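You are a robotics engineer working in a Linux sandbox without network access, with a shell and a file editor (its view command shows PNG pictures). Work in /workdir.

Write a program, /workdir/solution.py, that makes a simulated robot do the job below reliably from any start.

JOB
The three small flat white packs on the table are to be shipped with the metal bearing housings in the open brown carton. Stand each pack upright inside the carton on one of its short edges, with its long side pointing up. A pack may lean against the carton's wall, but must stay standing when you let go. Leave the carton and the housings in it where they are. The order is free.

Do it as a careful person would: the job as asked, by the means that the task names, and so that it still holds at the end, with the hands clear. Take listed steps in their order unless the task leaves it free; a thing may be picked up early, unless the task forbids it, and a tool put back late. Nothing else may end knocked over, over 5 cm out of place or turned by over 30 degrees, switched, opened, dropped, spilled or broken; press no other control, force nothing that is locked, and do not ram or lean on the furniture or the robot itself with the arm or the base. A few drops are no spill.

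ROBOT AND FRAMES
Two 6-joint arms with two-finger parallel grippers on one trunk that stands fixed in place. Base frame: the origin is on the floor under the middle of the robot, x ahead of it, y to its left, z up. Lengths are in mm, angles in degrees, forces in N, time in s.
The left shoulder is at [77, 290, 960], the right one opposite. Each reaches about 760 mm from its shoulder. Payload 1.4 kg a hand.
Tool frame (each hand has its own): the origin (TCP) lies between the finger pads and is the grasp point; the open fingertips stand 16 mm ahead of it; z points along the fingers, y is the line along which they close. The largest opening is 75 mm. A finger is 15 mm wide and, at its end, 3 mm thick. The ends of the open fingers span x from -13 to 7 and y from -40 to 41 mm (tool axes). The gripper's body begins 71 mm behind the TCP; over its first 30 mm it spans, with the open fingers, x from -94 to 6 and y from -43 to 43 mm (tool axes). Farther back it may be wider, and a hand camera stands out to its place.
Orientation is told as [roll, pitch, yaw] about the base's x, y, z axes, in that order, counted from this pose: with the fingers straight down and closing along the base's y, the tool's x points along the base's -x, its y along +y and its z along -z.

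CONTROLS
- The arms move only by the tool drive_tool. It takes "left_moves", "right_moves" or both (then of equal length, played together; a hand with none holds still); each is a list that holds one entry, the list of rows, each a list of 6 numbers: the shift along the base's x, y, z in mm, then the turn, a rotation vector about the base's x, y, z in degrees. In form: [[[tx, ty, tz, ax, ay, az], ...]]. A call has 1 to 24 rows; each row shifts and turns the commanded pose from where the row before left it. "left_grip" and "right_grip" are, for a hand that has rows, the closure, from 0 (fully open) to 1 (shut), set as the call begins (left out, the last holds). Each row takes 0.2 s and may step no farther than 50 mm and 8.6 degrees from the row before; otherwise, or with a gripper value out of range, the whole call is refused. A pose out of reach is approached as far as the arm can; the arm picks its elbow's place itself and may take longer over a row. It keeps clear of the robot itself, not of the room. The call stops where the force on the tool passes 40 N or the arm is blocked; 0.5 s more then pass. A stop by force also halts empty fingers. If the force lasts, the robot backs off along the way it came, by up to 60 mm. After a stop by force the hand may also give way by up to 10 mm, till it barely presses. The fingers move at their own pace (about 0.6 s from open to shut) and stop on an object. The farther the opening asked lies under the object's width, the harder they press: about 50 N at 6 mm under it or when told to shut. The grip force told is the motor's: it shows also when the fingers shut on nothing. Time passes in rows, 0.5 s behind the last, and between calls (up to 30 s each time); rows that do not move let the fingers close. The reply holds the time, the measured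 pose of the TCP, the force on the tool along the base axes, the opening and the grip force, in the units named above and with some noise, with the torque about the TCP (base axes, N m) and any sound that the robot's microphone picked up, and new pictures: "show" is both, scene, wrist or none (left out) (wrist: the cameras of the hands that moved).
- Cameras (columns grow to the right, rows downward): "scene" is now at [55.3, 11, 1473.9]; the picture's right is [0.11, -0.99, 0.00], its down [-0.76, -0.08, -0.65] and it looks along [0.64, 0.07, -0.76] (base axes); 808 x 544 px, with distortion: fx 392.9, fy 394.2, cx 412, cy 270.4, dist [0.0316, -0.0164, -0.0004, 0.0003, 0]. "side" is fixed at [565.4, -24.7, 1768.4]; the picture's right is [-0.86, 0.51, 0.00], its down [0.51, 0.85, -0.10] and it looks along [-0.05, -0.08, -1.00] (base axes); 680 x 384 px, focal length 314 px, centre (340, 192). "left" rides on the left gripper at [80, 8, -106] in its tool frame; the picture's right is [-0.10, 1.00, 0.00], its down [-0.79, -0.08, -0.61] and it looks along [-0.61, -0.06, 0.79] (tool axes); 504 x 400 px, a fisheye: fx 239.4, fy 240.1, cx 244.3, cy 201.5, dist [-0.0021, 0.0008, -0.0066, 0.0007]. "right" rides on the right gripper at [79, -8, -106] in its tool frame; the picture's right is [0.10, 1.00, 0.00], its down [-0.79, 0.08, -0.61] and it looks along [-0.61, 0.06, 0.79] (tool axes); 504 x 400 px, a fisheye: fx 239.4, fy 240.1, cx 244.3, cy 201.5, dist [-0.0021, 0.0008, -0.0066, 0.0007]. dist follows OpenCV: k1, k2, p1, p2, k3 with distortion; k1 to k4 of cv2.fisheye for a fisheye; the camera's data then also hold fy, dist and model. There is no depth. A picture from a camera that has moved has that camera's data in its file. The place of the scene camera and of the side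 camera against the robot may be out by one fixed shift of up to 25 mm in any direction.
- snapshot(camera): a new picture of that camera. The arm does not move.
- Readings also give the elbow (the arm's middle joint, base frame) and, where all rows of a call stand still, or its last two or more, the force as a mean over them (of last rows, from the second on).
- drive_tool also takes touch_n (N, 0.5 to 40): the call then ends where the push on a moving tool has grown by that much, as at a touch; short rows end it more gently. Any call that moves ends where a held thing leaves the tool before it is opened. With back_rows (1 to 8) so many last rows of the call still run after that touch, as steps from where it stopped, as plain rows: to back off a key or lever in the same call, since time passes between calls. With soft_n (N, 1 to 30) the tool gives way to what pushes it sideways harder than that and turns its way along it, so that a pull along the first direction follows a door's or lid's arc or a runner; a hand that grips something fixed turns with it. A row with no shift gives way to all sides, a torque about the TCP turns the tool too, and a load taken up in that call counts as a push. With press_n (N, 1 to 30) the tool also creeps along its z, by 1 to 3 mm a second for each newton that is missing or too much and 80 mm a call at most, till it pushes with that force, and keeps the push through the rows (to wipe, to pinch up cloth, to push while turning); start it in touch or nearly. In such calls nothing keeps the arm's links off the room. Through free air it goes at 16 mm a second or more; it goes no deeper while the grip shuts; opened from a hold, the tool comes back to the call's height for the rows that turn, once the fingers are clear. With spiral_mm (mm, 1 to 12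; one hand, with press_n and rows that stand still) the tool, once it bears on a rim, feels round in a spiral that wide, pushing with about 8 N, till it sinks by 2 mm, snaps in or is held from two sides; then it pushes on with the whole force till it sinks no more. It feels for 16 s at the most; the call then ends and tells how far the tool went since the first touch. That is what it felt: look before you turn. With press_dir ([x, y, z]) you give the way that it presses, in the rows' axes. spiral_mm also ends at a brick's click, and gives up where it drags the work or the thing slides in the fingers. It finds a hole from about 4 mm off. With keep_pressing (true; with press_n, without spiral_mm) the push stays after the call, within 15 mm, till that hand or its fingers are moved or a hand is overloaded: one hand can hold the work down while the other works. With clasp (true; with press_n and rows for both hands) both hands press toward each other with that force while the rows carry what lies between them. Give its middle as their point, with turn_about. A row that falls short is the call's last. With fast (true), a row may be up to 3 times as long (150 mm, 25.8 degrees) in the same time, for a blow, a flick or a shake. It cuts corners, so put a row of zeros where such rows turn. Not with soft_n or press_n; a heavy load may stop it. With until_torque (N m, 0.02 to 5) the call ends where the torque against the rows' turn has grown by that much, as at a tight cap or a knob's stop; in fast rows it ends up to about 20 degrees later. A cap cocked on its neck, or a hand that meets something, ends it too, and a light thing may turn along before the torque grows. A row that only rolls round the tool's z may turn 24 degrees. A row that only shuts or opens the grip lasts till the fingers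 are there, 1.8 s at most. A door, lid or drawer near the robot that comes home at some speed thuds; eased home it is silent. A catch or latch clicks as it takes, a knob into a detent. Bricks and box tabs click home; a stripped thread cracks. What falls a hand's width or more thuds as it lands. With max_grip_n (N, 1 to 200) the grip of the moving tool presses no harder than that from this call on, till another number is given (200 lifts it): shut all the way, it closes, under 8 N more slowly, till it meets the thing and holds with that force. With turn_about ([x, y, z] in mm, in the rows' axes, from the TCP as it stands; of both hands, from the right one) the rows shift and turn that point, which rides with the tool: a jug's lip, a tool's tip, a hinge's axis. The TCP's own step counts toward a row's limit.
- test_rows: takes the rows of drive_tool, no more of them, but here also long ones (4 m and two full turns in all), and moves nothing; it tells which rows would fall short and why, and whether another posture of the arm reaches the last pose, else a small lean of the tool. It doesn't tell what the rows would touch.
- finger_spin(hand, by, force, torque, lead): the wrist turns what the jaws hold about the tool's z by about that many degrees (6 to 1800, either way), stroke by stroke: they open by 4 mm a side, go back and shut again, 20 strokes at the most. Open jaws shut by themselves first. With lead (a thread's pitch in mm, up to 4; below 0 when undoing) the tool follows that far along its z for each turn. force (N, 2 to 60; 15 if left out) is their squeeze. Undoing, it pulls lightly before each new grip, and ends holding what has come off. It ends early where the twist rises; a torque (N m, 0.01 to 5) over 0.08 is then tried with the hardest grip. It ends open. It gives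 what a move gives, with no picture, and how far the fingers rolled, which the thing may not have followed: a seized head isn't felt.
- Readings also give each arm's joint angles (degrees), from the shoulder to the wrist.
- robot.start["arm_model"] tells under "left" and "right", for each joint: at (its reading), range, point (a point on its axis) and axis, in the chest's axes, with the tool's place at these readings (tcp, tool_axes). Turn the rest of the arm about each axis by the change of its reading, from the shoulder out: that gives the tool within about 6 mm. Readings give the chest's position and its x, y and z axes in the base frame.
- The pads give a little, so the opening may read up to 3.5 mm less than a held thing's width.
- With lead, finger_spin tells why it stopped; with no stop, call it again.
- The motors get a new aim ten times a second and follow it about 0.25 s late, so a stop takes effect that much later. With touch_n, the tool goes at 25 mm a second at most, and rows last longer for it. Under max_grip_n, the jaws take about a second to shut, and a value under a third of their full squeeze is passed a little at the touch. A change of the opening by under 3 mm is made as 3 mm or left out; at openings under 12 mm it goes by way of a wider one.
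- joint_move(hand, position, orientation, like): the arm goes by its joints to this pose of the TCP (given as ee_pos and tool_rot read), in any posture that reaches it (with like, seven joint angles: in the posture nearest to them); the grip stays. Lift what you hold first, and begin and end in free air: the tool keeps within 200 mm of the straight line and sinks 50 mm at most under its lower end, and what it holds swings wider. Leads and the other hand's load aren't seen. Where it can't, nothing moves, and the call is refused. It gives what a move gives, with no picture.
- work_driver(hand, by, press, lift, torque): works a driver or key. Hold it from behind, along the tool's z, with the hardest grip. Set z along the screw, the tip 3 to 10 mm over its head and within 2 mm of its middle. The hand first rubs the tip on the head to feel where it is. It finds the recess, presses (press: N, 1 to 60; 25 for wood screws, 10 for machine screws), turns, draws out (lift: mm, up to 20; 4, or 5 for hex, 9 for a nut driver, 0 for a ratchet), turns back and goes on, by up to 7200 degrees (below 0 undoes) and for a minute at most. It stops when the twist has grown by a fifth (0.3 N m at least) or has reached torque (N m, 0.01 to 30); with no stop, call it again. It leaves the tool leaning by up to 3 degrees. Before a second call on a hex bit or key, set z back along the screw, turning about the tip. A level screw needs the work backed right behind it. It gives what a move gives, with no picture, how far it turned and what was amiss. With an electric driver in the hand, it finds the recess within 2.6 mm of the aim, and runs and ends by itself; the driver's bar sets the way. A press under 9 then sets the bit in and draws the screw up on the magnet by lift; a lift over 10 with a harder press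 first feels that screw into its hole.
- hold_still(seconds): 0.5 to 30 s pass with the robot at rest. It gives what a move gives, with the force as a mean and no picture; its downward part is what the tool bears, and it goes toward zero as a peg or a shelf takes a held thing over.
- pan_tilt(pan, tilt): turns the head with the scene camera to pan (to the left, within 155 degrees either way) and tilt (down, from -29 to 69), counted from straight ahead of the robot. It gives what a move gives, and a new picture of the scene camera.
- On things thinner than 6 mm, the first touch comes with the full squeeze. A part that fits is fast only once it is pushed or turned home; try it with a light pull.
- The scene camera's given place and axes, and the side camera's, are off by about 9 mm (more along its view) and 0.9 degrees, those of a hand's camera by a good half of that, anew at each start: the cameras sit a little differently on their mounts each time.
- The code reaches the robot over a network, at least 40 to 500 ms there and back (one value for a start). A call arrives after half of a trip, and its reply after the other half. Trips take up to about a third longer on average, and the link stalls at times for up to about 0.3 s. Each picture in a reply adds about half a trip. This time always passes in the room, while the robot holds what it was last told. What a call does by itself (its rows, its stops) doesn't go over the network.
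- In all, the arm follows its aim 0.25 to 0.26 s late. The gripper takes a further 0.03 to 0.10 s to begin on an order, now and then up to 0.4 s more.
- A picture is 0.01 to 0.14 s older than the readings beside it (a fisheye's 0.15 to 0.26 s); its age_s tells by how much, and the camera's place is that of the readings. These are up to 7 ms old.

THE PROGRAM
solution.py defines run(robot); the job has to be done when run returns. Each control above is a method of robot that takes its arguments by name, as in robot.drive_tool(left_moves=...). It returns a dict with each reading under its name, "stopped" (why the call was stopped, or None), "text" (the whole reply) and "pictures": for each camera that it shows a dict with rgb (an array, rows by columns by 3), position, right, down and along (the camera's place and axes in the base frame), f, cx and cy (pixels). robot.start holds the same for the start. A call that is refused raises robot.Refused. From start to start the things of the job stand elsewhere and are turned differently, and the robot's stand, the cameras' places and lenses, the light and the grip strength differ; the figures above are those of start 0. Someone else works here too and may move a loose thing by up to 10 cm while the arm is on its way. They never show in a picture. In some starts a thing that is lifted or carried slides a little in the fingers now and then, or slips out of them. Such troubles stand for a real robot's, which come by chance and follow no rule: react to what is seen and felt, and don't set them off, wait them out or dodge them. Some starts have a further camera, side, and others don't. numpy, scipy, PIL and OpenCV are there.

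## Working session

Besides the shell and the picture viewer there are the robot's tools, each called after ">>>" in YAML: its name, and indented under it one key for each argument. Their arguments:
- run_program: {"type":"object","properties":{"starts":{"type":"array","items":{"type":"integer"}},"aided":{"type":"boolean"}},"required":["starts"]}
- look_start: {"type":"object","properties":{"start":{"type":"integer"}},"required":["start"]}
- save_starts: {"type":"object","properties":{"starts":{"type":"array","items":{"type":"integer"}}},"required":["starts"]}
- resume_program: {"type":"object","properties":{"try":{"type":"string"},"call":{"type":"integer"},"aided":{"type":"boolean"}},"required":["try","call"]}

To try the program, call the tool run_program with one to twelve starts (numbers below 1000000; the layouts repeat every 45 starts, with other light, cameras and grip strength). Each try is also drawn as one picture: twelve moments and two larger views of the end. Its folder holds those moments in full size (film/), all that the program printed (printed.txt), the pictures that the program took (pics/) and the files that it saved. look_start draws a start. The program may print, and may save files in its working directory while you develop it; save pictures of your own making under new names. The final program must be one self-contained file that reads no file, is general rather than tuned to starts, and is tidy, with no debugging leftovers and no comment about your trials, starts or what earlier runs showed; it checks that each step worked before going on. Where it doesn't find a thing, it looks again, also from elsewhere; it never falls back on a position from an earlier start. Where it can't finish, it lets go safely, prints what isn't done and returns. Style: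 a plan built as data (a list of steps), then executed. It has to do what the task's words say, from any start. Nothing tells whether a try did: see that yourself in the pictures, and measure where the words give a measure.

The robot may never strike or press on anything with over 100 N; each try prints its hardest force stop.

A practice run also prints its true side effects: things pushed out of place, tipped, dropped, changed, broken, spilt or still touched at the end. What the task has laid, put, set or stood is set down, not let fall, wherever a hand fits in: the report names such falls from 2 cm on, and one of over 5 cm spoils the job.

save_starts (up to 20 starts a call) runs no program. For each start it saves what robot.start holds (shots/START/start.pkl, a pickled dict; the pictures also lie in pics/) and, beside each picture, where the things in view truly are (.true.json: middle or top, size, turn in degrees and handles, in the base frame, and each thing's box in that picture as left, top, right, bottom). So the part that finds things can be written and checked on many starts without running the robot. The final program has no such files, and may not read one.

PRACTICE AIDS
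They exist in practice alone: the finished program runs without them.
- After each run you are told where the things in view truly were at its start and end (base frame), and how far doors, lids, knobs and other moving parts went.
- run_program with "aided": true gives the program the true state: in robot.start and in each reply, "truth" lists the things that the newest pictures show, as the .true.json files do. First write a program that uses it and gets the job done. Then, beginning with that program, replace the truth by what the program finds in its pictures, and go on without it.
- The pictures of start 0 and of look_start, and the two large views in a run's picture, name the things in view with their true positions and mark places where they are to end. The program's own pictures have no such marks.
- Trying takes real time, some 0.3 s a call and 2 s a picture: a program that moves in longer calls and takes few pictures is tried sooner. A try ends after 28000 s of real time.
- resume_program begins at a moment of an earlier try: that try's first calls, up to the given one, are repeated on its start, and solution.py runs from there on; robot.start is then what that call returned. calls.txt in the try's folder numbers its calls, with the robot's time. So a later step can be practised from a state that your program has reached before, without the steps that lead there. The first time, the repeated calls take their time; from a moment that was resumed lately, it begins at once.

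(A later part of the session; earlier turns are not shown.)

>>> run_program:
  starts: [1041,1048,1072,1058,1035,1042,1066,1036,1037,1038,1039,1040]
  aided: true

```text
start 1041: the program ran to its end; ended at 589 s after 335 calls; force stops 0; side effects: none; picture: runs/057_start1041/film.png
truly, at the start (base frame, mm): blister pack middle [473.0, -140.0, 758.0], turned 63.0 degrees; housing carton top [642.0, 24.0, 753.0], turned 92.0 degrees; blister pack middle [659.0, 265.0, 758.0], turned -154.0 degrees; blister pack middle [510.0, 219.0, 758.0], turned 3.0 degrees; roll of hazard tape middle [478.0, 375.0, 774.0], turned -90.0 degrees; bearing in the bearing housing middle [609.0, 87.0, 776.0], slid to 0.0 (shut 0.0, open 7.0); bearing housing middle [609.0, 87.0, 763.0], turned 91.0 degrees; bearing in the bearing housing middle [615.0, 19.0, 776.0], slid to 0.0 (shut 0.0, open 7.0); bearing in the bearing housing middle [668.0, 88.0, 776.0], slid to 0.0 (shut 0.0, open 7.0); bearing housing middle [615.0, 19.0, 763.0], turned 92.0 degrees; bearing housing middle [668.0, 88.0, 763.0], turned 93.0 degrees; open carton middle [642.0, 24.0, 806.0], turned 92.0 degrees; bearing in the bearing housing middle [669.0, 28.0, 776.0], slid to 0.0 (shut 0.0, open 7.0); bearing housing middle [669.0, 28.0, 763.0], turned 92.0 degrees; bearing in the bearing housing middle [617.0, -40.0, 776.0], slid to 0.0 (shut 0.0, open 7.0); bearing housing middle [617.0, -40.0, 763.0], turned 92.0 degrees
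truly, at the end (base frame, mm): blister pack middle [582.0, 55.0, 807.0], turned -102.0 degrees; housing carton top [642.0, 24.0, 753.0], turned 92.0 degrees; blister pack middle [672.0, 125.0, 788.0], turned 164.0 degrees; blister pack middle [582.0, 0.0, 788.0], turned 33.0 degrees; roll of hazard tape middle [478.0, 375.0, 774.0], turned -90.0 degrees
truly, parts that move: bearing in the bearing housing slides from 0 (shut) to 7 (open) mm: 0 at the start, 0 to 0 on the way, 0 at the end
trouble: a pack stands too near the place that was meant for the next one
trouble: the left hand cannot get the pack down to the carton's floor
trouble: the left hand cannot get the pack down to the carton's floor
trouble: the left hand cannot get the pack down to the carton's floor
trouble: the left hand is held up on its way into the carton
trouble: the left hand is held up on its way into the carton
done ['[-33. -59.  57.] 87', '[-100.   34.   38.] 90', '[ 22. -61.  38.] 90']

start 1048: the program ran to its end; ended at 509 s after 303 calls; force stops 0; side effects: none; picture: runs/057_start1048/film.png
truly, at the start (base frame, mm): blister pack middle [413.0, -135.0, 758.0], turned -59.0 degrees; housing carton top [625.0, 22.0, 753.0], turned -89.0 degrees; blister pack middle [687.0, 193.0, 758.0], turned 20.0 degrees; blister pack middle [535.0, 326.0, 758.0], turned 98.0 degrees; bearing in the bearing housing middle [598.0, -42.0, 776.0], slid to 0.0 (shut 0.0, open 7.0); bearing housing middle [598.0, -42.0, 763.0], turned -88.0 degrees; bearing in the bearing housing middle [598.0, 19.0, 776.0], slid to 0.0 (shut 0.0, open 7.0); bearing housing middle [598.0, 19.0, 763.0], turned -89.0 degrees; open carton middle [625.0, 22.0, 806.0], turned -89.0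 degrees; roll of hazard tape middle [460.0, 425.0, 774.0], turned -90.0 degrees; bearing in the bearing housing middle [599.0, 90.0, 776.0], slid to 0.0 (shut 0.0, open 7.0); bearing housing middle [599.0, 90.0, 763.0], turned -91.0 degrees; bearing in the bearing housing middle [657.0, -41.0, 776.0], slid to 0.0 (shut 0.0, open 7.0); bearing housing middle [657.0, -41.0, 763.0], turned -90.0 degrees; bearing in the bearing housing middle [652.0, 26.0, 776.0], slid to 0.0 (shut 0.0, open 7.0); bearing housing middle [652.0, 26.0, 763.0], turned -88.0 degrees
truly, at the end (base frame, mm): blister pack middle [652.0, 122.0, 788.0], turned -22.0 degrees; housing carton top [629.0, 24.0, 753.0], turned -90.0 degrees; blister pack middle [570.0, -28.0, 788.0], turned -22.0 degrees; blister pack middle [569.0, 26.0, 788.0], turned 158.0 degrees; roll of hazard tape middle [460.0, 425.0, 774.0], turned -90.0 degrees
truly, parts that move: bearing in the bearing housing slides from 0 (shut) to 7 (open) mm: 0 at the start, 0 to 0 on the way, 0 at the end
trouble: the left hand does not see the pack where it was
trouble: the pack does not hang in the fingers as it should
done ['[-98.  23.  38.] 90', '[ 52. -59.  38.] 90', '[ -2. -60.  38.] 90']

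start 1072: the program ran to its end; ended at 372 s after 188 calls; force stops 0; side effects: none; picture: runs/057_start1072/film.png
truly, at the start (base frame, mm): blister pack middle [563.0, -179.0, 758.0], turned -170.0 degrees; housing carton top [536.0, 39.0, 753.0], turned 10.0 degrees; blister pack middle [599.0, 215.0, 758.0], turned 1.0 degrees; blister pack middle [573.0, 327.0, 758.0], turned -136.0 degrees; bearing in the bearing housing middle [469.0, 55.0, 776.0], slid to 0.0 (shut 0.0, open 7.0); bearing housing middle [469.0, 55.0, 763.0], turned 10.0 degrees; roll of hazard tape middle [404.0, 375.0, 774.0], turned -90.0 degrees; bearing in the bearing housing middle [473.0, 2.0, 776.0], slid to 0.0 (shut 0.0, open 7.0); bearing housing middle [473.0, 2.0, 763.0], turned 8.0 degrees; bearing in the bearing housing middle [528.0, 65.0, 776.0], slid to 0.0 (shut 0.0, open 7.0); open carton middle [536.0, 39.0, 806.0], turned 10.0 degrees; bearing housing middle [528.0, 65.0, 763.0], turned 10.0 degrees; bearing in the bearing housing middle [544.0, 13.0, 776.0], slid to 0.0 (shut 0.0, open 7.0); bearing housing middle [544.0, 13.0, 763.0], turned 10.0 degrees; bearing in the bearing housing middle [593.0, 80.0, 776.0], slid to 0.0 (shut 0.0, open 7.0); bearing housing middle [593.0, 80.0, 763.0], turned 9.0 degrees
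truly, at the end (base frame, mm): blister pack middle [509.0, -23.0, 788.0], turned 163.0 degrees; housing carton top [537.0, 39.0, 753.0], turned 10.0 degrees; blister pack middle [488.0, 89.0, 788.0], turned -17.0 degrees; blister pack middle [436.0, 42.0, 788.0], turned 163.0 degrees; roll of hazard tape middle [404.0, 375.0, 774.0], turned -90.0 degrees
truly, parts that move: bearing in the bearing housing slides from 0 (shut) to 7 (open) mm: 0 at the start, 0 to 0 on the way, 0 at the end; servo press left start button slides from 0 (shut) to 5 (open) mm: -0 at the start, -0 to -0 on the way, -0 at the end
done ['[-38. -56.  38.] 90', '[-99.  20.  38.] 90', '[-40.  58.  38.] 90']

start 1058: the program ran to its end; ended at 437 s after 236 calls; force stops 0; side effects: none; picture: runs/057_start1058/film.png
truly, at the start (base frame, mm): blister pack middle [312.0, -521.0, 758.0], turned 152.0 degrees; housing carton top [465.0, -405.0, 753.0], turned -124.0 degrees; blister pack middle [699.0, -345.0, 758.0], turned -135.0 degrees; blister pack middle [540.0, -195.0, 758.0], turned 76.0 degrees; bearing in the bearing housing middle [441.0, -392.0, 776.0], slid to 0.0 (shut 0.0, open 7.0); bearing in the bearing housing middle [406.0, -441.0, 776.0], slid to 0.0 (shut 0.0, open 7.0); open carton middle [465.0, -405.0, 806.0], turned -124.0 degrees; bearing housing middle [441.0, -392.0, 763.0], turned -124.0 degrees; bearing in the bearing housing middle [483.0, -334.0, 776.0], slid to 0.0 (shut 0.0, open 7.0); bearing housing middle [406.0, -441.0, 763.0], turned -123.0 degrees; bearing housing middle [483.0, -334.0, 763.0], turned -126.0 degrees; bearing in the bearing housing middle [489.0, -417.0, 776.0], slid to 0.0 (shut 0.0, open 7.0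); bearing in the bearing housing middle [454.0, -475.0, 776.0], slid to 0.0 (shut 0.0, open 7.0); bearing in the bearing housing middle [523.0, -368.0, 776.0], slid to 0.0 (shut 0.0, open 7.0); bearing housing middle [489.0, -417.0, 763.0], turned -124.0 degrees; bearing housing middle [454.0, -475.0, 763.0], turned -125.0 degrees
truly, at the end (base frame, mm): blister pack middle [425.0, -496.0, 788.0], turned 170.0 degrees; housing carton top [465.0, -405.0, 753.0], turned -124.0 degrees; blister pack middle [382.0, -425.0, 788.0], turned 170.0 degrees; blister pack middle [453.0, -323.0, 788.0], turned -10.0 degrees; bearing in the bearing housing middle [407.0, -442.0, 776.0], slid to 0.0 (shut 0.0, open 7.0); bearing housing middle [407.0, -442.0, 763.0], turned -124.0 degrees; bearing in the bearing housing middle [441.0, -392.0, 776.0], slid to 0.0 (shut 0.0, open 7.0); bearing in the bearing housing middle [454.0, -475.0, 776.0], slid to 0.0 (shut 0.0, open 7.0); open carton middle [465.0, -405.0, 806.0], turned -124.0 degrees; bearing housing middle [441.0, -392.0, 763.0], turned -124.0 degrees; bearing housing middle [454.0, -475.0, 763.0], turned -125.0 degrees; servo press left start button middle [497.0, -655.0, 960.0], slid to -0.0 (shut 0.0, open 5.0); bearing in the bearing housing middle [490.0, -418.0, 776.0], slid to 0.0 (shut 0.0, open 7.0); bearing housing middle [490.0, -418.0, 763.0], turned -124.0 degrees; bearing in the bearing housing middle [484.0, -335.0, 776.0], slid to 0.0 (shut 0.0, open 7.0); bearing housing middle [484.0, -335.0, 763.0], turned -125.0 degrees
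truly, parts that move: bearing in the bearing housing slides from 0 (shut) to 7 (open) mm: 0 at the start, 0 to 0 on the way, 0 at the end; servo press left start button slides from 0 (shut) to 5 (open) mm: -0 at the start, -0 to -0 on the way, -0 at the end
trouble: a pack stands too near the place that was meant for the next one
done ['[-63.  58.  38.] 90', '[61. 56. 38.] 90', '[-98. -18.  38.] 90']

start 1035: the program ran to its end; ended at 1212 s after 621 calls; force stops 0; side effects: none; picture: runs/057_start1035/film.png
truly, at the start (base frame, mm): blister pack middle [652.0, -214.0, 758.0], turned 4.0 degrees; housing carton top [642.0, -32.0, 753.0], turned -19.0 degrees; blister pack middle [695.0, 150.0, 758.0], turned -123.0 degrees; blister pack middle [659.0, 248.0, 758.0], turned -69.0 degrees; roll of hazard tape middle [541.0, 325.0, 774.0], turned -90.0 degrees; bearing in the bearing housing middle [591.0, 15.0, 776.0], slid to 0.0 (shut 0.0, open 7.0); bearing housing middle [591.0, 15.0, 763.0], turned -19.0 degrees; bearing in the bearing housing middle [569.0, -33.0, 776.0], slid to 0.0 (shut 0.0, open 7.0); bearing housing middle [569.0, -33.0, 763.0], turned -21.0 degrees; bearing in the bearing housing middle [648.0, -5.0, 776.0], slid to 0.0 (shut 0.0, open 7.0); open carton middle [642.0, -32.0, 806.0], turned -19.0 degrees; bearing housing middle [648.0, -5.0, 763.0], turned -19.0 degrees; bearing in the bearing housing middle [636.0, -59.0, 776.0], slid to 0.0 (shut 0.0, open 7.0); bearing housing middle [636.0, -59.0, 763.0], turned -19.0 degrees; bearing in the bearing housing middle [712.0, -24.0, 776.0], slid to 0.0 (shut 0.0, open 7.0); bearing housing middle [712.0, -24.0, 763.0], turned -20.0 degrees
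truly, at the end (base frame, mm): blister pack middle [560.0, 36.0, 788.0], turned 14.0 degrees; housing carton top [643.0, -29.0, 753.0], turned -21.0 degrees; blister pack middle [641.0, -94.0, 788.0], turned -166.0 degrees; blister pack middle [584.0, -60.0, 789.0], turned 69.0 degrees; roll of hazard tape middle [541.0, 325.0, 774.0], turned -90.0 degrees
truly, parts that move: bearing in the bearing housing slides from 0 (shut) to 7 (open) mm: 0 at the start, 0 to 0 on the way, 0 at the end; servo press left start button slides from 0 (shut) to 5 (open) mm: -0 at the start, -0 to -0 on the way, -0 at the end
trouble: the right hand does not see the pack where it was
trouble: the pack slipped out of the fingers
trouble: no pack is seen standing where it was put
trouble: no pack is seen standing where it was put
trouble: no pack is seen standing where it was put
trouble: no pack is seen standing where it was put
done ['[-101.   31.   38.] 90', '[ 21. -61.  38.] 90', '[-44. -50.  39.] 108']

start 1042: the program ran to its end; ended at 377 s after 231 calls; force stops 0; side effects: none; picture: runs/057_start1042/film.png
truly, at the start (base frame, mm): blister pack middle [600.0, -212.0, 758.0], turned -3.0 degrees; housing carton top [623.0, 28.0, 753.0], turned -23.0 degrees; blister pack middle [650.0, 217.0, 758.0], turned 38.0 degrees; blister pack middle [535.0, 241.0, 758.0], turned 37.0 degrees; roll of hazard tape middle [492.0, 375.0, 774.0], turned -90.0 degrees; bearing in the bearing housing middle [575.0, 77.0, 776.0], slid to 0.0 (shut 0.0, open 7.0); bearing in the bearing housing middle [550.0, 31.0, 776.0], slid to 0.0 (shut 0.0, open 7.0); bearing housing middle [575.0, 77.0, 763.0], turned -23.0 degrees; bearing housing middle [550.0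, 31.0, 763.0], turned -25.0 degrees; open carton middle [623.0, 28.0, 806.0], turned -23.0 degrees; bearing in the bearing housing middle [630.0, 55.0, 776.0], slid to 0.0 (shut 0.0, open 7.0); bearing housing middle [630.0, 55.0, 763.0], turned -22.0 degrees; bearing in the bearing housing middle [615.0, 2.0, 776.0], slid to 0.0 (shut 0.0, open 7.0); bearing housing middle [615.0, 2.0, 763.0], turned -23.0 degrees; bearing in the bearing housing middle [694.0, 32.0, 776.0], slid to 0.0 (shut 0.0, open 7.0); bearing housing middle [694.0, 32.0, 763.0], turned -24.0 degrees
truly, at the end (base frame, mm): blister pack middle [539.0, 88.0, 788.0], turned -62.0 degrees; housing carton top [623.0, 28.0, 753.0], turned -23.0 degrees; blister pack middle [637.0, 87.0, 788.0], turned -62.0 degrees; blister pack middle [595.0, -24.0, 788.0], turned -62.0 degrees; roll of hazard tape middle [492.0, 375.0, 774.0], turned -90.0 degrees
truly, parts that move: bearing in the bearing housing slides from 0 (shut) to 7 (open) mm: 0 at the start, 0 to 0 on the way, 0 at the end; servo press left start button slides from 0 (shut) to 5 (open) mm: -0 at the start, -0 to -0 on the way, -0 at the end
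done ['[-10.  60.  38.] 90', '[ -5. -59.  38.] 90', '[-101.   22.   38.] 90']

start 1066: the program ran to its end; ended at 430 s after 240 calls; force stops 0; side effects: none; picture: runs/057_start1066/film.png
truly, at the start (base frame, mm): blister pack middle [573.0, -216.0, 758.0], turned 173.0 degrees; housing carton top [637.0, -31.0, 753.0], turned -147.0 degrees; blister pack middle [749.0, 200.0, 758.0], turned -90.0 degrees; blister pack middle [659.0, 206.0, 758.0], turned -172.0 degrees; roll of hazard tape middle [554.0, 375.0, 774.0], turned -90.0 degrees; bearing in the bearing housing middle [569.0, -42.0, 776.0], slid to 0.0 (shut 0.0, open 7.0); bearing housing middle [569.0, -42.0, 763.0], turned -146.0 degrees; bearing in the bearing housing middle [620.0, -10.0, 776.0], slid to 0.0 (shut 0.0, open 7.0); bearing housing middle [620.0, -10.0, 763.0], turned -147.0 degrees; open carton middle [637.0, -31.0, 806.0], turned -147.0 degrees; bearing in the bearing housing middle [681.0, 27.0, 776.0], slid to 0.0 (shut 0.0, open 7.0); bearing in the bearing housing middle [600.0, -92.0, 776.0], slid to 0.0 (shut 0.0, open 7.0); bearing housing middle [681.0, 27.0, 763.0], turned -149.0 degrees; bearing housing middle [600.0, -92.0, 763.0], turned -148.0 degrees; bearing in the bearing housing middle [655.0, -52.0, 776.0], slid to 0.0 (shut 0.0, open 7.0); bearing housing middle [655.0, -52.0, 763.0], turned -146.0 degrees
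truly, at the end (base frame, mm): blister pack middle [663.0, -83.0, 788.0], turned -117.0 degrees; housing carton top [637.0, -31.0, 753.0], turned -147.0 degrees; blister pack middle [548.0, -79.0, 788.0], turned -117.0 degrees; blister pack middle [608.0, 16.0, 788.0], turned -117.0 degrees; roll of hazard tape middle [554.0, 375.0, 774.0], turned -90.0 degrees
truly, parts that move: bearing in the bearing housing slides from 0 (shut) to 7 (open) mm: 0 at the start, 0 to 0 on the way, 0 at the end; servo press left start button slides from 0 (shut) to 5 (open) mm: -0 at the start, -0 to -0 on the way, -0 at the end
done ['[ -7. -58.  38.] 90', '[-101.    8.   38.] 90', '[ 1. 55. 38.] 90']

start 1036: the program ran to its end; ended at 549 s after 273 calls; force stops 0; side effects: none; picture: runs/057_start1036/film.png
truly, at the start (base frame, mm): blister pack middle [596.0, -176.0, 758.0], turned -68.0 degrees; housing carton top [520.0, -7.0, 753.0], turned 22.0 degrees; blister pack middle [643.0, 200.0, 758.0], turned -90.0 degrees; blister pack middle [549.0, 280.0, 758.0], turned 169.0 degrees; bearing in the bearing housing middle [451.0, -5.0, 776.0], slid to 0.0 (shut 0.0, open 7.0); bearing housing middle [451.0, -5.0, 763.0], turned 22.0 degrees; bearing in the bearing housing middle [506.0, 17.0, 776.0], slid to 0.0 (shut 0.0, open 7.0); open carton middle [520.0, -7.0, 806.0], turned 22.0 degrees; roll of hazard tape middle [448.0, 375.0, 774.0], turned -90.0 degrees; bearing housing middle [506.0, 17.0, 763.0], turned 22.0 degrees; bearing in the bearing housing middle [466.0, -56.0, 776.0], slid to 0.0 (shut 0.0, open 7.0); bearing housing middle [466.0, -56.0, 763.0], turned 20.0 degrees; bearing in the bearing housing middle [568.0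, 45.0, 776.0], slid to 0.0 (shut 0.0, open 7.0); bearing in the bearing housing middle [533.0, -31.0, 776.0], slid to 0.0 (shut 0.0, open 7.0); bearing housing middle [568.0, 45.0, 763.0], turned 21.0 degrees; bearing housing middle [533.0, -31.0, 763.0], turned 22.0 degrees
truly, at the end (base frame, mm): blister pack middle [488.0, -81.0, 788.0], turned 62.0 degrees; housing carton top [520.0, -7.0, 753.0], turned 22.0 degrees; blister pack middle [508.0, 47.0, 788.0], turned 62.0 degrees; blister pack middle [422.0, -23.0, 788.0], turned -118.0 degrees; roll of hazard tape middle [448.0, 375.0, 774.0], turned -90.0 degrees
truly, parts that move: bearing in the bearing housing slides from 0 (shut) to 7 (open) mm: 0 at the start, 0 to 0 on the way, 0 at the end; servo press left start button slides from 0 (shut) to 5 (open) mm: -0 at the start, -0 to -0 on the way, -0 at the end
trouble: the left hand does not see the pack where it was
trouble: the pack slipped out of the fingers
trouble: a pack stands too near the place that was meant for the next one
trouble: the pack slipped out of the fingers
done ['[ 9. 55. 38.] 90', '[-97.  22.  38.] 90', '[-57. -57.  38.] 90']

start 1037: the program ran to its end; ended at 577 s after 268 calls; force stops 0; side effects: none; picture: runs/057_start1037/film.png
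truly, at the start (base frame, mm): blister pack middle [508.0, -241.0, 758.0], turned 80.0 degrees; housing carton top [484.0, -72.0, 753.0], turned 162.0 degrees; blister pack middle [597.0, 124.0, 758.0], turned 39.0 degrees; blister pack middle [452.0, 163.0, 758.0], turned -130.0 degrees; bearing in the bearing housing middle [433.0, -26.0, 776.0], slid to 0.0 (shut 0.0, open 7.0); bearing housing middle [433.0, -26.0, 763.0], turned 163.0 degrees; bearing in the bearing housing middle [414.0, -81.0, 776.0], slid to 0.0 (shut 0.0, open 7.0); bearing housing middle [414.0, -81.0, 763.0], turned 161.0 degrees; bearing in the bearing housing middle [490.0, -45.0, 776.0], slid to 0.0 (shut 0.0, open 7.0); open carton middle [484.0, -72.0, 806.0], turned 162.0 degrees; roll of hazard tape middle [448.0, 325.0, 774.0], turned -90.0 degrees; bearing housing middle [490.0, -45.0, 763.0], turned 162.0 degrees; bearing in the bearing housing middle [479.0, -99.0, 776.0], slid to 0.0 (shut 0.0, open 7.0); bearing housing middle [479.0, -99.0, 763.0], turned 162.0 degrees; bearing in the bearing housing middle [557.0, -70.0, 776.0], slid to 0.0 (shut 0.0, open 7.0); bearing housing middle [557.0, -70.0, 763.0], turned 160.0 degrees
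truly, at the end (base frame, mm): blister pack middle [452.0, -120.0, 788.0], turned 96.0 degrees; housing carton top [484.0, -72.0, 753.0], turned 162.0 degrees; blister pack middle [513.0, -24.0, 788.0], turned 96.0 degrees; blister pack middle [524.0, -143.0, 788.0], turned -84.0 degrees; roll of hazard tape middle [448.0, 325.0, 774.0], turned -90.0 degrees
truly, parts that move: bearing in the bearing housing slides from 0 (shut) to 7 (open) mm: 0 at the start, 0 to 0 on the way, 0 at the end
trouble: the right hand cannot get the pack down to the carton's floor
trouble: the pack has turned in the fingers
trouble: the pack does not hang in the fingers as it should
trouble: the pack slipped out of the fingers
trouble: a pack stands too near the place that was meant for the next one
done ['[-16. -56.  38.] 90', '[13. 55. 38.] 90', '[ 60. -55.  38.] 90']

start 1038: the program ran to its end; ended at 823 s after 413 calls; force stops 0; side effects: none; picture: runs/057_start1038/film.png
truly, at the start (base frame, mm): blister pack middle [337.0, -198.0, 758.0], turned -23.0 degrees; housing carton top [528.0, 6.0, 753.0], turned -16.0 degrees; blister pack middle [566.0, 240.0, 758.0], turned -100.0 degrees; blister pack middle [466.0, 299.0, 758.0], turned -62.0 degrees; bearing housing middle [455.0, 1.0, 763.0], turned -18.0 degrees; bearing in the bearing housing middle [474.0, 49.0, 776.0], slid to 0.0 (shut 0.0, open 7.0); bearing housing middle [474.0, 49.0, 763.0], turned -16.0 degrees; bearing in the bearing housing middle [523.0, -21.0, 776.0], slid to 0.0 (shut 0.0, open 7.0); open carton middle [528.0, 6.0, 806.0], turned -16.0 degrees; bearing housing middle [523.0, -21.0, 763.0], turned -16.0 degrees; bearing in the bearing housing middle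 [532.0, 33.0, 776.0], slid to 0.0 (shut 0.0, open 7.0); bearing housing middle [532.0, 33.0, 763.0], turned -15.0 degrees; bearing in the bearing housing middle [581.0, -38.0, 776.0], slid to 0.0 (shut 0.0, open 7.0); bearing housing middle [581.0, -38.0, 763.0], turned -14.0 degrees; bearing in the bearing housing middle [598.0, 18.0, 776.0], slid to 0.0 (shut 0.0, open 7.0); bearing housing middle [598.0, 18.0, 763.0], turned -17.0 degrees
truly, at the end (base frame, mm): blister pack middle [475.0, -35.0, 788.0], turned -89.0 degrees; housing carton top [528.0, 6.0, 753.0], turned -16.0 degrees; blister pack middle [575.0, 53.0, 788.0], turned 91.0 degrees; blister pack middle [491.0, 74.0, 788.0], turned -89.0 degrees; roll of hazard tape middle [355.0, 431.0, 774.0], turned -90.0 degrees
truly, parts that move: bearing in the bearing housing slides from 0 (shut) to 7 (open) mm: 0 at the start, 0 to 0 on the way, 0 at the end
trouble: the pack has been moved
trouble: no pack is seen standing where it was put
done ['[-40. -54.  38.] 90', '[32. 58. 38.] 90', '[-54.  55.  38.] 90']

start 1039: the program ran to its end; ended at 367 s after 195 calls; force stops 0; side effects: none; picture: runs/057_start1039/film.png
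truly, at the start (base frame, mm): blister pack middle [393.0, -197.0, 758.0], turned -58.0 degrees; housing carton top [356.0, 41.0, 753.0], turned -101.0 degrees; blister pack middle [586.0, 157.0, 758.0], turned -131.0 degrees; blister pack middle [469.0, 251.0, 758.0], turned -157.0 degrees; bearing in the bearing housing middle [316.0, -16.0, 776.0], slid to 0.0 (shut 0.0, open 7.0); bearing housing middle [316.0, -16.0, 763.0], turned -100.0 degrees; bearing in the bearing housing middle [345.0, 113.0, 776.0], slid to 0.0 (shut 0.0, open 7.0); open carton middle [356.0, 41.0, 806.0], turned -101.0 degrees; bearing in the bearing housing middle [374.0, -28.0, 776.0], slid to 0.0 (shut 0.0, open 7.0); bearing in the bearing housing middle [329.0, 43.0, 776.0], slid to 0.0 (shut 0.0, open 7.0); bearing housing middle [345.0, 113.0, 763.0], turned -103.0 degrees; bearing housing middle [374.0, -28.0, 763.0], turned -102.0 degrees; bearing housing middle [329.0, 43.0, 763.0], turned -101.0 degrees; bearing in the bearing housing middle [395.0, 98.0, 776.0], slid to 0.0 (shut 0.0, open 7.0); bearing in the bearing housing middle [384.0, 39.0, 776.0], slid to 0.0 (shut 0.0, open 7.0); bearing housing middle [395.0, 98.0, 763.0], turned -101.0 degrees
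truly, at the end (base frame, mm): blister pack middle [395.0, 131.0, 788.0], turned 104.0 degrees; housing carton top [356.0, 41.0, 753.0], turned -101.0 degrees; blister pack middle [288.0, -6.0, 788.0], turned 129.0 degrees; blister pack middle [315.0, 114.0, 788.0], turned 129.0 degrees; roll of hazard tape middle [371.0, 375.0, 774.0], turned -90.0 degrees; bearing in the bearing housing middle [346.0, 113.0, 776.0], slid to 0.0 (shut 0.0, open 7.0); bearing housing middle [346.0, 113.0, 763.0], turned -102.0 degrees; bearing in the bearing housing middle [395.0, 96.0, 776.0], slid to 0.0 (shut 0.0, open 7.0); bearing housing middle [395.0, 96.0, 763.0], turned -101.0 degrees
truly, parts that move: bearing in the bearing housing slides from 0 (shut) to 7 (open) mm: 0 at the start, 0 to 0 on the way, 0 at the end; servo press left start button slides from 0 (shut) to 5 (open) mm: -0 at the start, -0 to -0 on the way, -0 at the end
trouble: a pack stands too near the place that was meant for the next one
done ['[ 96. -21.  38.] 90', '[-59.  58.  38.] 90', '[64. 54. 38.] 90']

start 1040: the program ran to its end; ended at 420 s after 220 calls; force stops 0; side effects: none; picture: runs/057_start1040/film.png
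truly, at the start (base frame, mm): blister pack middle [505.0, -201.0, 758.0], turned -140.0 degrees; housing carton top [453.0, 16.0, 753.0], turned 119.0 degrees; blister pack middle [583.0, 312.0, 758.0], turned 73.0 degrees; blister pack middle [437.0, 231.0, 758.0], turned 89.0 degrees; roll of hazard tape middle [444.0, 375.0, 774.0], turned -90.0 degrees; bearing in the bearing housing middle [395.0, 57.0, 776.0], slid to 0.0 (shut 0.0, open 7.0); bearing in the bearing housing middle [447.0, 85.0, 776.0], slid to 0.0 (shut 0.0, open 7.0); bearing housing middle [395.0, 57.0, 763.0], turned 118.0 degrees; bearing housing middle [447.0, 85.0, 763.0], turned 120.0 degrees; open carton middle [453.0, 16.0, 806.0], turned 119.0 degrees; bearing in the bearing housing middle [475.0, 31.0, 776.0], slid to 0.0 (shut 0.0, open 7.0); bearing in the bearing housing middle [431.0, 0.0, 776.0], slid to 0.0 (shut 0.0, open 7.0); bearing housing middle [475.0, 31.0, 763.0], turned 119.0 degrees; bearing housing middle [431.0, 0.0, 763.0], turned 119.0 degrees; bearing in the bearing housing middle [460.0, -53.0, 776.0], slid to 0.0 (shut 0.0, open 7.0); bearing in the bearing housing middle [508.0, -32.0, 776.0], slid to 0.0 (shut 0.0, open 7.0)
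truly, at the end (base frame, mm): blister pack middle [432.0, -61.0, 788.0], turned -126.0 degrees; housing carton top [453.0, 16.0, 753.0], turned 119.0 degrees; blister pack middle [525.0, 1.0, 788.0], turned 54.0 degrees; blister pack middle [377.0, 37.0, 788.0], turned -126.0 degrees; roll of hazard tape middle [444.0, 375.0, 774.0], turned -90.0 degrees
truly, parts that move: bearing in the bearing housing slides from 0 (shut) to 7 (open) mm: 0 at the start, 0 to 0 on the way, 0 at the end
trouble: the right hand does not see the pack where it was
trouble: a pack stands too near the place that was meant for the next one
done ['[ 57. -56.  38.] 90', '[48. 56. 38.] 90', '[-55. -56.  38.] 90']
```

```bash
cd /workdir && cat st.sh && cut -c1-220 runs/057_start1041/log.txt | grep -n -v -E "^\s*$" | wc -l; grep -n -E "trouble|STEP|step|slot|Slot" runs/057_start1041/log.txt | cut -c1-260 | head -80
```

```text
#!/bin/bash
# st.sh run start pattern : filtered story
grep -n -E "${3:-^#|trouble|standing|stray|TEXT|nudge|fishing|done|\] pack|plan_drag|plan_hand}" /workdir/runs/$1_start$2/log.txt | grep -v -E "survey|orient|${X:-ZZZ}" | sed -E 's/ +/ /g; s/\[ /[/g; s/est\(c\) //; s/true-est/e/; s/the //g; s/\.0( |$)/\1/g; s/ (arch|slope|inward)=[-0-9.]+//g; s/ hand=.*//' | cut -c1-${W:-140} | sed -n "${4:-1},${5:-60}p"
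172
41:trouble: a pack stands too near the place that was meant for the next one
97:trouble: the left hand cannot get the pack down to the carton's floor
110:trouble: the left hand cannot get the pack down to the carton's floor
123:trouble: the left hand cannot get the pack down to the carton's floor
134:trouble: the left hand is held up on its way into the carton
144:trouble: the left hand is held up on its way into the carton
```

```bash
cd /workdir && cat lib/h_plan.py
```

```text
# ----------------------------------------------------------------------------- choosing the moves

FINGERTIP = shift([7, 0, 16])
TAKE, LET_GO = 66.0, 59.0                # the openings at which a pack is taken, and let go in the carton
CREEP = 4.0                              # how far a pack creeps out of the pads while it is turned between them
SWAY = 10.0                              # degrees by which a pack leans off the wall while its foot slides down it
OVER_RIM = RIM - FLOOR + 17
LEAST_TILT = 26.0                        # a pack that is gripped with less tilt cannot be turned upright at once
SPOTS = shift([(0, 0, 8), (20, 0, 8), (-20, 0, 8), (0, 12, 8), (0, -12, 8)])   # where a pack may be pressed on
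DRAG_SHARES = np.linspace(0, 1, 5)
ALL = np.s_[:]


def sift(options, arm, way, *needs):
    """Keeps the options whose way is in reach and meets each need: stages, opening, blocks, least and ample room.

    Ways cost more if they are tight, near the joints' limits, or near poses at which a step has failed."""
    way = np.array(way)
    spare = arm.reach(way).min(0)
    keep, cost = spare > 3.5, options.cost + np.maximum(14 - spare, 0) ** 2 / 16
    for stages, opening, blocks, least, ample in needs:
        clear = room(way[stages][:, keep], opening, blocks).min(0)
        cost[keep] += 0.7 * np.maximum(ample - clear, 0)
        keep[keep] = clear > least
    near = keep & (way[..., 0, 3].min(0) < 400)
    clear = room(way[:, near], 75, TRUNK).min(0)
    cost[near] += 1.5 * np.maximum(18 - clear, 0)
    keep[near] = clear > 10
    options, way = options[keep], way[:, keep]
    options.cost = cost[keep]
    for pose in arm.setbacks:
        apart = np.maximum(distance(way, pose), distance(way @ arm.lens, pose @ arm.lens)).min(0)
        options.cost = options.cost + 8 * np.maximum(1 - apart / 80, 0)
    return options


def way_to(tool):
    """From hovering to a tool pose at the table."""
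    return [shift(up * Z) @ tool @ shift(-back * Z) for up, back in ((50, 45), (18, 40), (10, 18), (0, 0))]


def grip_way(pack, o):
    """From hovering to the grip across the pack's width, near one end."""
    return way_to(pack @ turn(Z, o.end) @ shift(PINCH + CREEP * X) @ turn(X, o.lean) @ turn(Y, -o.tilt) @ DOWN @ inv(PAD))


def grips(options, arm, pack_of, blocks, tilts, leans=(0,)):
    """The options with a grip added. The more the tool is tilted, the less the pack has to swing later."""
    o = options.times(end=(0, 180), tilt=tilts, lean=leans)
    o.cost = o.cost + np.where(o.tilt < LEAST_TILT, 24 - o.tilt / 6, ((44 - o.tilt) / 5) ** 2) + abs(o.lean) / 2
    way = grip_way(pack_of(o), o)
    return sift(o, arm, way + [shift(30 * Z) @ way[-1]], (np.s_[:1], 75, blocks, 12, 18), (np.s_[1:], TAKE, blocks, 5, 13))


def plan_grip(arm, pack, blocks):
    return grips(choices(), arm, lambda o: pack, blocks, np.arange(0, 49, 4), (-6, -3, 0, 3, 6)).cheapest()


def drag_path(o):
    """The shifts that a pack goes through as it is drawn along; it may first swerve round something."""
    return np.array([place(turn(Z, o.toward) @ shift(vector(share * o.length, min(4 * share, (1 - share) / 0.75) * o.swerve, 0)))
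                     for share in DRAG_SHARES])


def drag_way(arm, pack, path, o):
    """From hovering to the shut fingers' tips on the pack, along the path and up again."""
    tool = turn(Z, bearing(arm.hand, pack) + o.aside) @ turn(Y, -o.tilt) @ turn(Z, o.roll) @ DOWN
    return [put(tool, FINGERTIP, shift(move) @ pack @ SPOTS[o.spot]) for move in (45 * Z, *path, path[-1] + 45 * Z)]


def presses(arm, pack, blocks):
    """The ways in which an arm can set its fingertips on a pack: on their ends, or on the side of one."""
    o = choices(aside=range(-45, 46, 15), tilt=range(4, 71, 3), roll=range(-105, 106, 15), spot=range(len(SPOTS)))
    o.cost = (o.tilt / 20) ** 2 + abs(o.roll) / 60 + abs(o.aside) / 30 + 3 * (o.spot > 0)
    o = o[(o.tilt < 35) | (abs(o.roll) >= 75)]
    o = sift(o, arm, drag_way(arm, pack, [0 * X], o)[:2], (np.s_[1:], 0, [TABLE_BLOCK], 12.5, 0), (ALL, 0, blocks, 5, 18))
    return o.cheapest_of(o.aside * 100 + o.tilt, 4)


def plan_drag(arm, pressers, pack, blocks, table):
    """A path that draws the pack to where the arm can grip it, and a way for an arm to press on it meanwhile."""
    o = choices(length=np.arange(20, 361, 20), toward=np.arange(0, 360, 15), swerve=(0, -20, 20, -40, 40))
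    o.cost = 7 + o.length / 30 + abs(o.swerve) / 10
    path = drag_path(o)
    sweep = shift(np.concatenate([path[:-1] + share * np.diff(path, axis=0) for share in (1 / 3, 2 / 3, 1)])) @ pack
    o = o[(pack_room(sweep, blocks).min(0) > min(pack_room(pack, blocks), 14) - 1)
          & (table.margin(sweep).min(0) > min(table.margin(pack), 45) - 1)]
    o = grips(o.cheapest_of(o.length * 360 + o.toward), arm, lambda o: shift(drag_path(o)[-1]) @ pack, blocks, (8, 28, 36, 44))
    starts = [(presser, presses(presser, pack, blocks)) for presser in pressers]
    for target in o.cheapest_of(o.length * 360 + o.toward).in_order()[:25]:
        path = drag_path(target)
        for presser, press in starts:
            press = sift(press, presser, drag_way(presser, pack, path, press)[2:], (ALL, 0, blocks, 9, 14))
            if len(press):
                return types.SimpleNamespace(cost=target.cost, path=path, grip=target, arm=presser, press=press.cheapest())
    return None


def plan_handover(giver, taker, blocks, table):
    """A place on the table at which one arm can lay a pack down and an arm can grip it well."""
    def pack_of(o):
        return on_table(o.x, o.y, o.yaw, PACK[2] / 2)

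    o = choices(x=np.arange(280, 700, 30), y=np.arange(-600, 601, 30), yaw=np.arange(0, 360, 15))
    o = o[table.margin(pack_of(o)) > 60]
    o = o[pack_room(pack_of(o), blocks) > 25]
    way = lay_way(giver.held, pack_of(o))
    o = sift(o, giver, way + way_to(way[-1])[:2], (ALL, 75, blocks, 16, 0))
    o.cost = o.cost + np.maximum(100 - table.margin(pack_of(o)), 0) / 20
    best = grips(o, taker, pack_of, blocks, (28, 36, 44)).cheapest()
    return best and types.SimpleNamespace(cost=best.cost, pack=pack_of(best))


def lay_way(held, pack):
    """From hovering to laying a held pack at a pose. One that hangs steeply is drawn over the table till it is flat,
    and one that is held by its thickness is leaned over so far that it settles flat."""
    if abs(held[1, 2]) > 0.5:
        pack = pack @ shift(17 * Z) @ turn(X, 55)
    rest = min(swing_of(held) - 42, 0)
    tool = pack @ inv(swung(held, rest))
    way = [put(tool, swung(held, share * rest) @ HEEL, pack @ shift([-0.6 * (1 - share) * rest, 0, sunk * rest]) @ HEEL)
           for share, sunk in ((0, 0), (0.25, 0.12), (0.5, 0.08), (0.75, 0.04), (1, 0))]
    return [shift(35 * Z) @ way[0]] + way


def pivot_way(carton, held, swing, o):
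    """Leads the pack's foot against the outside of a wall, till the pack has turned to `swing` between the pads.

    The foot is pressed on early and rises all the while, so that the wall's friction helps to turn the pack."""
    frame = wall_frame(carton, o.wall, o.along) @ shift([-WALL, 0, RIM - FLOOR]) @ turn(X, o.tip)
    way, flatness = [], max(swing_of(held) - 53, 0)
    for share, clear, depth in ((0, 28, 20), (0, 10, 42), (0, flatness - 8, 44), (0.25, flatness / 2 - 12, 40),
                                (0.5, -10, 35), (0.75, -6, 30), (1, -4, 25), (1, 14, 20), (1, 22, -20)):
        tilt = o.tilt + share ** 2 * (o.extra - swing - o.tilt)
        part = swung(held, share * (swing_of(held) - swing)) @ TOE
        way.append(put(frame @ turn(Y, -tilt) @ DOWN, part, frame @ shift([-clear, 0, -depth])))
    return way


def plan_pivot(arm, carton, held, swing, blocks, table):
    o = choices(wall=range(4), along=np.arange(-72, 73, 24), tip=np.arange(-48, 49, 12), tilt=np.arange(-24, 61, 8),
                extra=(0, 12, 24))
    rise = swing_of(held) + o.tilt
    o.cost = (np.maximum(rise - 40, 0) / 8) ** 2 + (o.tip / 24) ** 2 + o.extra / 10 + abs(o.along) / 72
    o = o[((o.wall % 2 == 1) | (abs(o.along) < 30)) & (rise < 78) & (rise >= o.extra) & (o.extra - swing < 62)]
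    o = o[arm.reach(pivot_way(carton, held, swing, o)[-1]) > 3.5]
    way = pivot_way(carton, held, swing, o)
    o.cost = o.cost + abs(arm.angles(way[0])[..., 5]) / 60 + np.clip(80 - table.margin(way[0] @ held), 0, 80) / 16
    others = blocks + [TABLE_BLOCK]
    o = sift(o, arm, way, (np.s_[::2], 50, [carton_block(carton)], 4, 8), (np.s_[::4], 50, others, 16, 22))
    return o[pack_room(np.array(pivot_way(carton, held, swing, o))[:2] @ held, others).min(0) > 12].cheapest()


def slot_swing(o):
    """The swing at which the pack ends leaning off the wall by `rest` while the tool leans toward it by `lean`."""
    return -o.lean - o.rest


def slot_pose(arm, carton, o, held, off, up, sway=0):
    """The tool, with the pack's heel `off` from the wall and its lowest corner `up` over the floor."""
    up = np.maximum(up, o.drop)
    frame, tip, rise = wall_frame(carton, o.wall, o.along), np.radians(o.tip), up - o.drop
    arch = turn(leaning_axis(arm.hand, frame), o.arch * rise / (OVER_RIM - o.drop))
    tool = arch @ frame @ turn(X, o.tip) @ turn(Y, sway - o.lean) @ DOWN
    side = -PACK[1] / 2 * np.sign(tip) * (1 - np.cos(tip)) - o.slope * rise * np.tan(tip)
    return put(tool, held @ HEEL, frame @ shift(vector(off, side, up + PACK[1] / 2 * abs(np.sin(tip)))))


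def slot_way(arm, carton, o, held):
    """Over the rim, down with the foot along the wall into the gap beside the housings, upright, to the floor, out.

    The way out starts straight up, so that a pack which was held on a corner settles back on its edge."""
    sway = np.maximum(SWAY - o.rest, 0)
    off = np.maximum(5.5 - o.rest / 4 - o.drop / 4, 0)
    stages = ((o.inward, OVER_RIM, sway), (0.7 * o.inward, 100, sway), (0.4 * o.inward, 75, sway), (3, 52, sway),
              (o.drop / 9 - 4, 34, sway), (o.drop / 12 - 3, 9, sway), (off, 9, 0), (off, 0, 0))
    way = [slot_pose(arm, carton, o, held, *stage) for stage in stages]
    frame = wall_frame(carton, o.wall, o.along)
    return way + [frame @ shift(vector(-22 * np.tan(np.radians(o.lean)), o.tip / 4, 32)) @ inv(frame) @ way[-1]]


def walls_of(carton):
    return [Block(carton_middle(carton), CARTON / 2 + [20, 20, 0], 0.0, WALL + 20)]


def place_number(slots):
    return slots.wall * 1000 + slots.along


def passable_slots(arm, carton, press, o):
    """For each place, the cheapest of the candidates that leaves room for the hand and has a way in."""
    def way_of(o):
        return np.array(slot_way(arm, carton, o, held_at(slot_swing(o))))

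    walls = walls_of(carton)
    o = sift(o, arm, way_of(o)[5:], (np.s_[2:3], LET_GO, walls, 2, 0), (np.s_[:1], 50, walls, 0, 0),
             (np.s_[2:], LET_GO, press + [TABLE_BLOCK], 8, 18))
    o = o.cheapest_of(place_number(o), 20).times(arch=(0, 10, 20, 30, 40), slope=(0, 0.5, 1), inward=(14, 28))
    o.cost = o.cost + o.arch / 40 + o.inward / 100
    o = o[arm.reach(way_of(o)).min(0) > 3.5]
    o = o.cheapest_of(place_number(o), 60)
    way = way_of(o)
    clear = np.minimum(room(way[:5], 50, walls + press).min(0) + 2,
                       pack_room(way[:3] @ held_at(slot_swing(o)), walls).min(0))
    o.cost = o.cost + np.maximum(10 - clear, 0) / 4 + 3 * np.maximum(4 - clear, 0)
    o = o[clear > 2]
    return o.cheapest_of(place_number(o)).times(hand=(arm.hand,))


def find_slots(arm, carton, press):
    """For each place along the walls, the gentlest way for the arm to stand a pack there."""
    o = choices(wall=range(4), along=np.arange(-72, 73, 6), tip=np.arange(-30, 31, 6), lean=np.arange(-4, 37, 2),
                rest=(3, 7, 11, 16, 21), drop=(0, 9, 16, 26, 35))
    o.cost = (o.tip / 10) ** 2 + ((o.lean - 6) / 12) ** 2 + ((o.rest - 3) / 4) ** 2 + (o.drop / 7) ** 2
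    o.cost = o.cost + (abs(o.tip) > 26) * (4 + o.drop / 2)
    o = o[((o.wall % 2 == 1) | (abs(o.along) < 40)) & (slot_swing(o) < 0)].times(arch=(0,), slope=(0,), inward=(0,))
    o = o[arm.reach(slot_pose(arm, carton, o, held_at(slot_swing(o)), 0, o.drop)) > 3.5]
    rank = o.rank(place_number(o))
    found = passable_slots(arm, carton, press, o[rank < 600])
    for batch in (1, 2, 3):
        further = o[(rank // 600 == batch) & ~np.isin(place_number(o), place_number(found))]
        found = found + passable_slots(arm, carton, press, further)
    return found


def slot_gap(slots, housings):
    """The width of the free floor along the wall at each slot, as far as the housings have been seen."""
    width = np.full(len(slots), 20.0)
    frames = inv(wall_frame(np.eye(4), slots.wall, slots.along))
    for x, y in housings:
        corners = carry(frames, box_corners(HOUSING / 2) + [x, y, 0])
        beside = (corners[..., 1].min(-1) < PACK[1] / 2 + 2) & (corners[..., 1].max(-1) > -PACK[1] / 2 - 2)
        width = np.where(beside, np.minimum(width, corners[..., 0].min(-1)), width)
    return width


def slots_fit(arms, carton, slots, packs):
    """Which slots stay open beside each of the standing packs."""
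    held = held_at(slot_swing(slots))
    ways = np.array([slot_way(arms[hand], carton, slots, held) for hand in SIDE])
    way = np.where((slots.hand == "left")[:, None, None], *ways)
    carried = np.concatenate([way[[3, 7]] @ held, [standing_pose(carton, slots)]])
    return np.array([(room(way[7], LET_GO, [pack_block(pack)]) > 7) & (room(way[3], 50, [pack_block(pack)]) > 7)
                     & (pack_room(carried, [pack_block(pack)]).min(0) > 8) for pack in packs], bool).reshape(len(packs), len(slots))


def assign(slots, fits, orders):
    """The best of the orders, with a slot for each of its packs.

    An order lists, for each pack, what it costs either hand to get hold of it."""
    best = (np.inf, None, [])
    for name, costs in orders.items():
        picks = np.ix_(*[np.arange(len(slots))] * len(costs))
        total = sum((slots.cost + (1.2 - 0.1 * n) * np.where(slots.hand == "left", *cost))[i]
                    for n, (cost, i) in enumerate(zip(costs, picks)))
        total = total + sum(300.0 * ~fits[i, j] for i, j in itertools.combinations(picks, 2))
        if total.size and total.min() < best[0]:
            best = (total.min(), name, [slots[[i]].cheapest() for i in np.unravel_index(total.argmin(), total.shape)])
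    return best[1:]


def fishing_grip(o):
    """A grip across the width or, on edge, the thickness of a pack, in a frame whose y runs between the gripped faces."""
    grip = shift(vector(o.along, 0, np.where(o.face % 180, PACK[1] / 2 - 8, 3))) @ turn(Z, o.twist)
    return grip @ turn(X, o.lean) @ turn(Y, -o.tilt) @ DOWN @ inv(PAD)


def fishing_way(arm, pack, top, o):
    """From a height down to a grip on a pack that lies anyhow."""
    grip = pack @ turn(X, o.face) @ turn(Z, o.end) @ fishing_grip(o)
    up = unit(Z - grip[..., 2:3, 1] * grip[..., :3, 1])
    axis, rise = leaning_axis(arm.hand, pack), (top - pack[2, 3]) * Z
    return [put(turn(axis, share ** 2 * o.arch) @ grip, PAD, shift(share * rise + 22 * up) @ grip @ PAD)
            for share in np.linspace(1, 0, 7)] + [grip]


def plan_fishing(arm, pack, top, blocks, walls):
    """The best grip on a pack that lies anyhow. Fingers that come down askew turn the pack as they close."""
    o = choices(face=(0, 90, 180, 270), end=(0, 180), tilt=np.arange(-16, 129, 8), lean=(-14, 0, 14),
                twist=(-24, -12, 0, 12, 24), along=(-23, -11, 0, 11), arch=(0,))
    steep = -fishing_way(arm, pack, top, o)[-1][:, 2, 2]
    o.cost = 8 * (1 - steep) + abs(o.lean) / 6 + (o.twist / 10) ** 2 + abs(o.tilt - 30) / 60
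    o = o[(steep > 0.6) & ((o.tilt <= 48) | (o.face % 180 == 0) & (o.along < -20))]
    o = o[arm.reach(fishing_way(arm, pack, top, o)[-1]) > 3.5]
    plans = []
    for opening, extra, fitting in ((72, 0, o), (64, 2, o[(o.face % 180 == 0) & (o.twist == 0)]),
                                    (34, 2, o[(o.face % 180 > 0) & (abs(o.twist) < 20)])):
        grip = fishing_way(arm, pack, top, fitting)[-1]
        some = fitting[np.minimum(room(grip, opening, blocks), room(grip, 0.6 * opening, blocks)) > -2].times(arch=(0, 20, 40))
        some.cost = some.cost + extra + some.arch / 30
        some = sift(some, arm, fishing_way(arm, pack, top, some), (np.s_[-1:], opening, blocks, -2, 6),
                    (np.s_[:-1], opening, blocks, -2, 6)).times(opening=(opening,))
        way = np.array(fishing_way(arm, pack, top, some))
        plans += some[pack_room(way[:5] @ inv(way[-1]) @ pack, walls).min(0) > min(pack_room(pack, walls), 0) - 2].in_order()[:1]
    return min(plans, key=lambda plan: plan.cost, default=None)


def nudge_way(pack, move, top, o):
    """Sets the shut fingers' tips on a pack's upper side and draws it along."""
    upper = abs(pack[2, :3]).argmax()
    crown = place(pack) + pack[:3, upper] * np.sign(pack[2, upper]) * PACK[upper] / 2
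    crown = crown + np.multiply.outer(o.ahead, unit(move)) + np.multiply.outer(o.aside, np.cross(Z, unit(move)))
    tool, high = turn(Z, o.yaw) @ turn(Y, -o.tilt) @ turn(X, o.lean) @ DOWN, top - pack[2, 3] - 15
    return [put(tool, shift(16 * Z), shift(crown + share * move + up * Z))
            for share, up in ((0.4, high), (0.25, 0.7 * high), (0.1, 0.4 * high), (0, 10), (0, 0), (1, 0), (1, 25),
                              (0.7, 0.7 * high), (0.4, high))]


def plan_nudge(arm, pack, move, top, blocks):
    """A way to draw a flat pack along, or to tip one over that is on edge; that one is best taken from behind."""
    ahead = (0, 8, 16) if lies_flat(pack) else (-6, -2, 2, 6)
    o = choices(yaw=np.arange(0, 360, 15), tilt=np.arange(-8, 45, 4), lean=np.arange(-30, 31, 10), ahead=ahead,
                aside=(-15, 0, 15))
    o.cost = (o.tilt / 20) ** 2 + (o.lean / 20) ** 2 + (o.ahead - ahead[0]) / 2 + abs(o.aside) / 5
    o = o[arm.reach(nudge_way(pack, move, top, o)[4]) > 3.5]
    return sift(o, arm, nudge_way(pack, move, top, o), (ALL, 0, blocks, -2, 2)).cheapest()


def lies_flat(pack):
    return abs(pack[2, 2]) > 0.75


def plan_view(arm, carton, points, blocks, away_from=(), facing=Z):
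    """A tool pose well above the things from which the camera sees most of the points, from near."""
    middle = shift([*np.mean(points, axis=0)[:2], TABLE])
    o = choices(out=np.arange(-210, 91, 30), aside=(-100, -50, 0, 50, 100), up=(250, 290, 330, 370),
                tilt=range(0, 49, 12), lean=(-16, 0, 16), roll=(-90, -45, 0, 45, 90))
    frame = middle @ turn(Z, bearing(arm.hand, middle))
    o.tool = put(frame @ turn(Y, -o.tilt) @ turn(X, o.lean) @ turn(Z, o.roll) @ DOWN, arm.mount(),
                 frame @ shift(vector(o.out, o.aside, o.up)))
    o.cost = o.up / 100 + abs(o.roll) / 180 + abs(o.lean) / 32 + np.hypot(o.out, o.aside) / 200
    o = o[o.tool[:, 2, 3] > RIM + 45]
    o = sift(o, arm, [o.tool], (ALL, 75, blocks, 45, 0))
    if arm.held is not None:
        o = o[pack_room(o.tool @ arm.held, blocks) > 35]
    if not len(o):
        raise Trouble(f"the {arm.hand} hand's camera cannot get near enough")
    cameras = o.tool @ arm.mount()
    sight = unit(np.mean(points, axis=0) - place(cameras))
    o.cost = o.cost - 20 * shows(arm.view, cameras, carton, points).mean(-1) - 10 * np.minimum(-sight @ facing, 0.4)
    o.cost = o.cost + 20 * np.maximum(0.85 - (sight * cameras[:, :3, 2]).sum(-1), 0)
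    for pose in away_from:
        o.cost = o.cost + np.maximum(70 - distance(o.tool, pose), 0) / 5
    return o.cheapest().tool


def lifted(arm, pose, asides):
    """Joint angles for a pose and for poses above it, with the arm more or less drawn in and swung aside."""
    o = choices(aside=asides, up=(0, 22, 50, 90, 140, 200), back=(0, -45, 50, 110))
    poses = shift(carry(turn(Z, bearing(arm.hand, pose)), vector(-o.back, o.aside, o.up))) @ pose
    return np.vstack([arm.angles(pose), np.clip(arm.angles(poses[1:]), LIMITS[0] + 12, LIMITS[1] - 12)])


def plan_travel(arm, goal, blocks, table):
    """Poses on the way to a goal in free air.

    The arm lifts at either end, as far as it takes to keep well clear, and carries a pack low over the table if it can."""
    def leg(a, b):
        way = tool_pose(arm.hand, np.linspace(a, b, 2 + int(abs(b - a).max() / 2.5)))
        clear = np.minimum(room(way, arm.opening, blocks), room(way, arm.opening, TRUNK) + 6)
        astray = 0
        if arm.held is not None:
            packs = way @ arm.held
            clear = np.minimum(clear, 1.5 * pack_room(packs, blocks))
            astray = np.mean(np.clip((150 - table.margin(packs)) / 37, 0, 3) + np.maximum(packs[:, 2, 3] - RIM - 60, 0) / 40)
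        tightness = np.maximum(36 - np.minimum(clear[1:], clear[:-1]), 0) ** 3 / 400
        return abs(b - a).max() * (1 + astray + tightness.mean()), clear.min()

    for asides in ((0,), (0, -60, 60, -140, 140)):
        firsts, lasts = lifted(arm, arm.tool(), asides), lifted(arm, goal, asides)
        ups, downs = [leg(firsts[0], q) for q in firsts], [leg(q, lasts[0]) for q in lasts]
        least = min(14, ups[0][1] - 3, downs[0][1] - 3)
        pairs = itertools.product(*([i for i, (_, clear) in enumerate(legs) if clear > least] for legs in (ups, downs)))
        best, way = np.inf, None
        for ends, i, j in sorted((ups[i][0] + downs[j][0], i, j) for i, j in pairs)[:1500]:
            if ends + abs(firsts[i] - lasts[j]).max() < best:
                cost, clear = leg(firsts[i], lasts[j])
                if ends + cost < best and clear > least:
                    best, way = ends + cost, [tool_pose(arm.hand, q) for q, n in ((firsts[i], i), (lasts[j], j)) if n]
        if way is not None:
            return way + [goal]
    arm.fail("has no clear way", goal)
```

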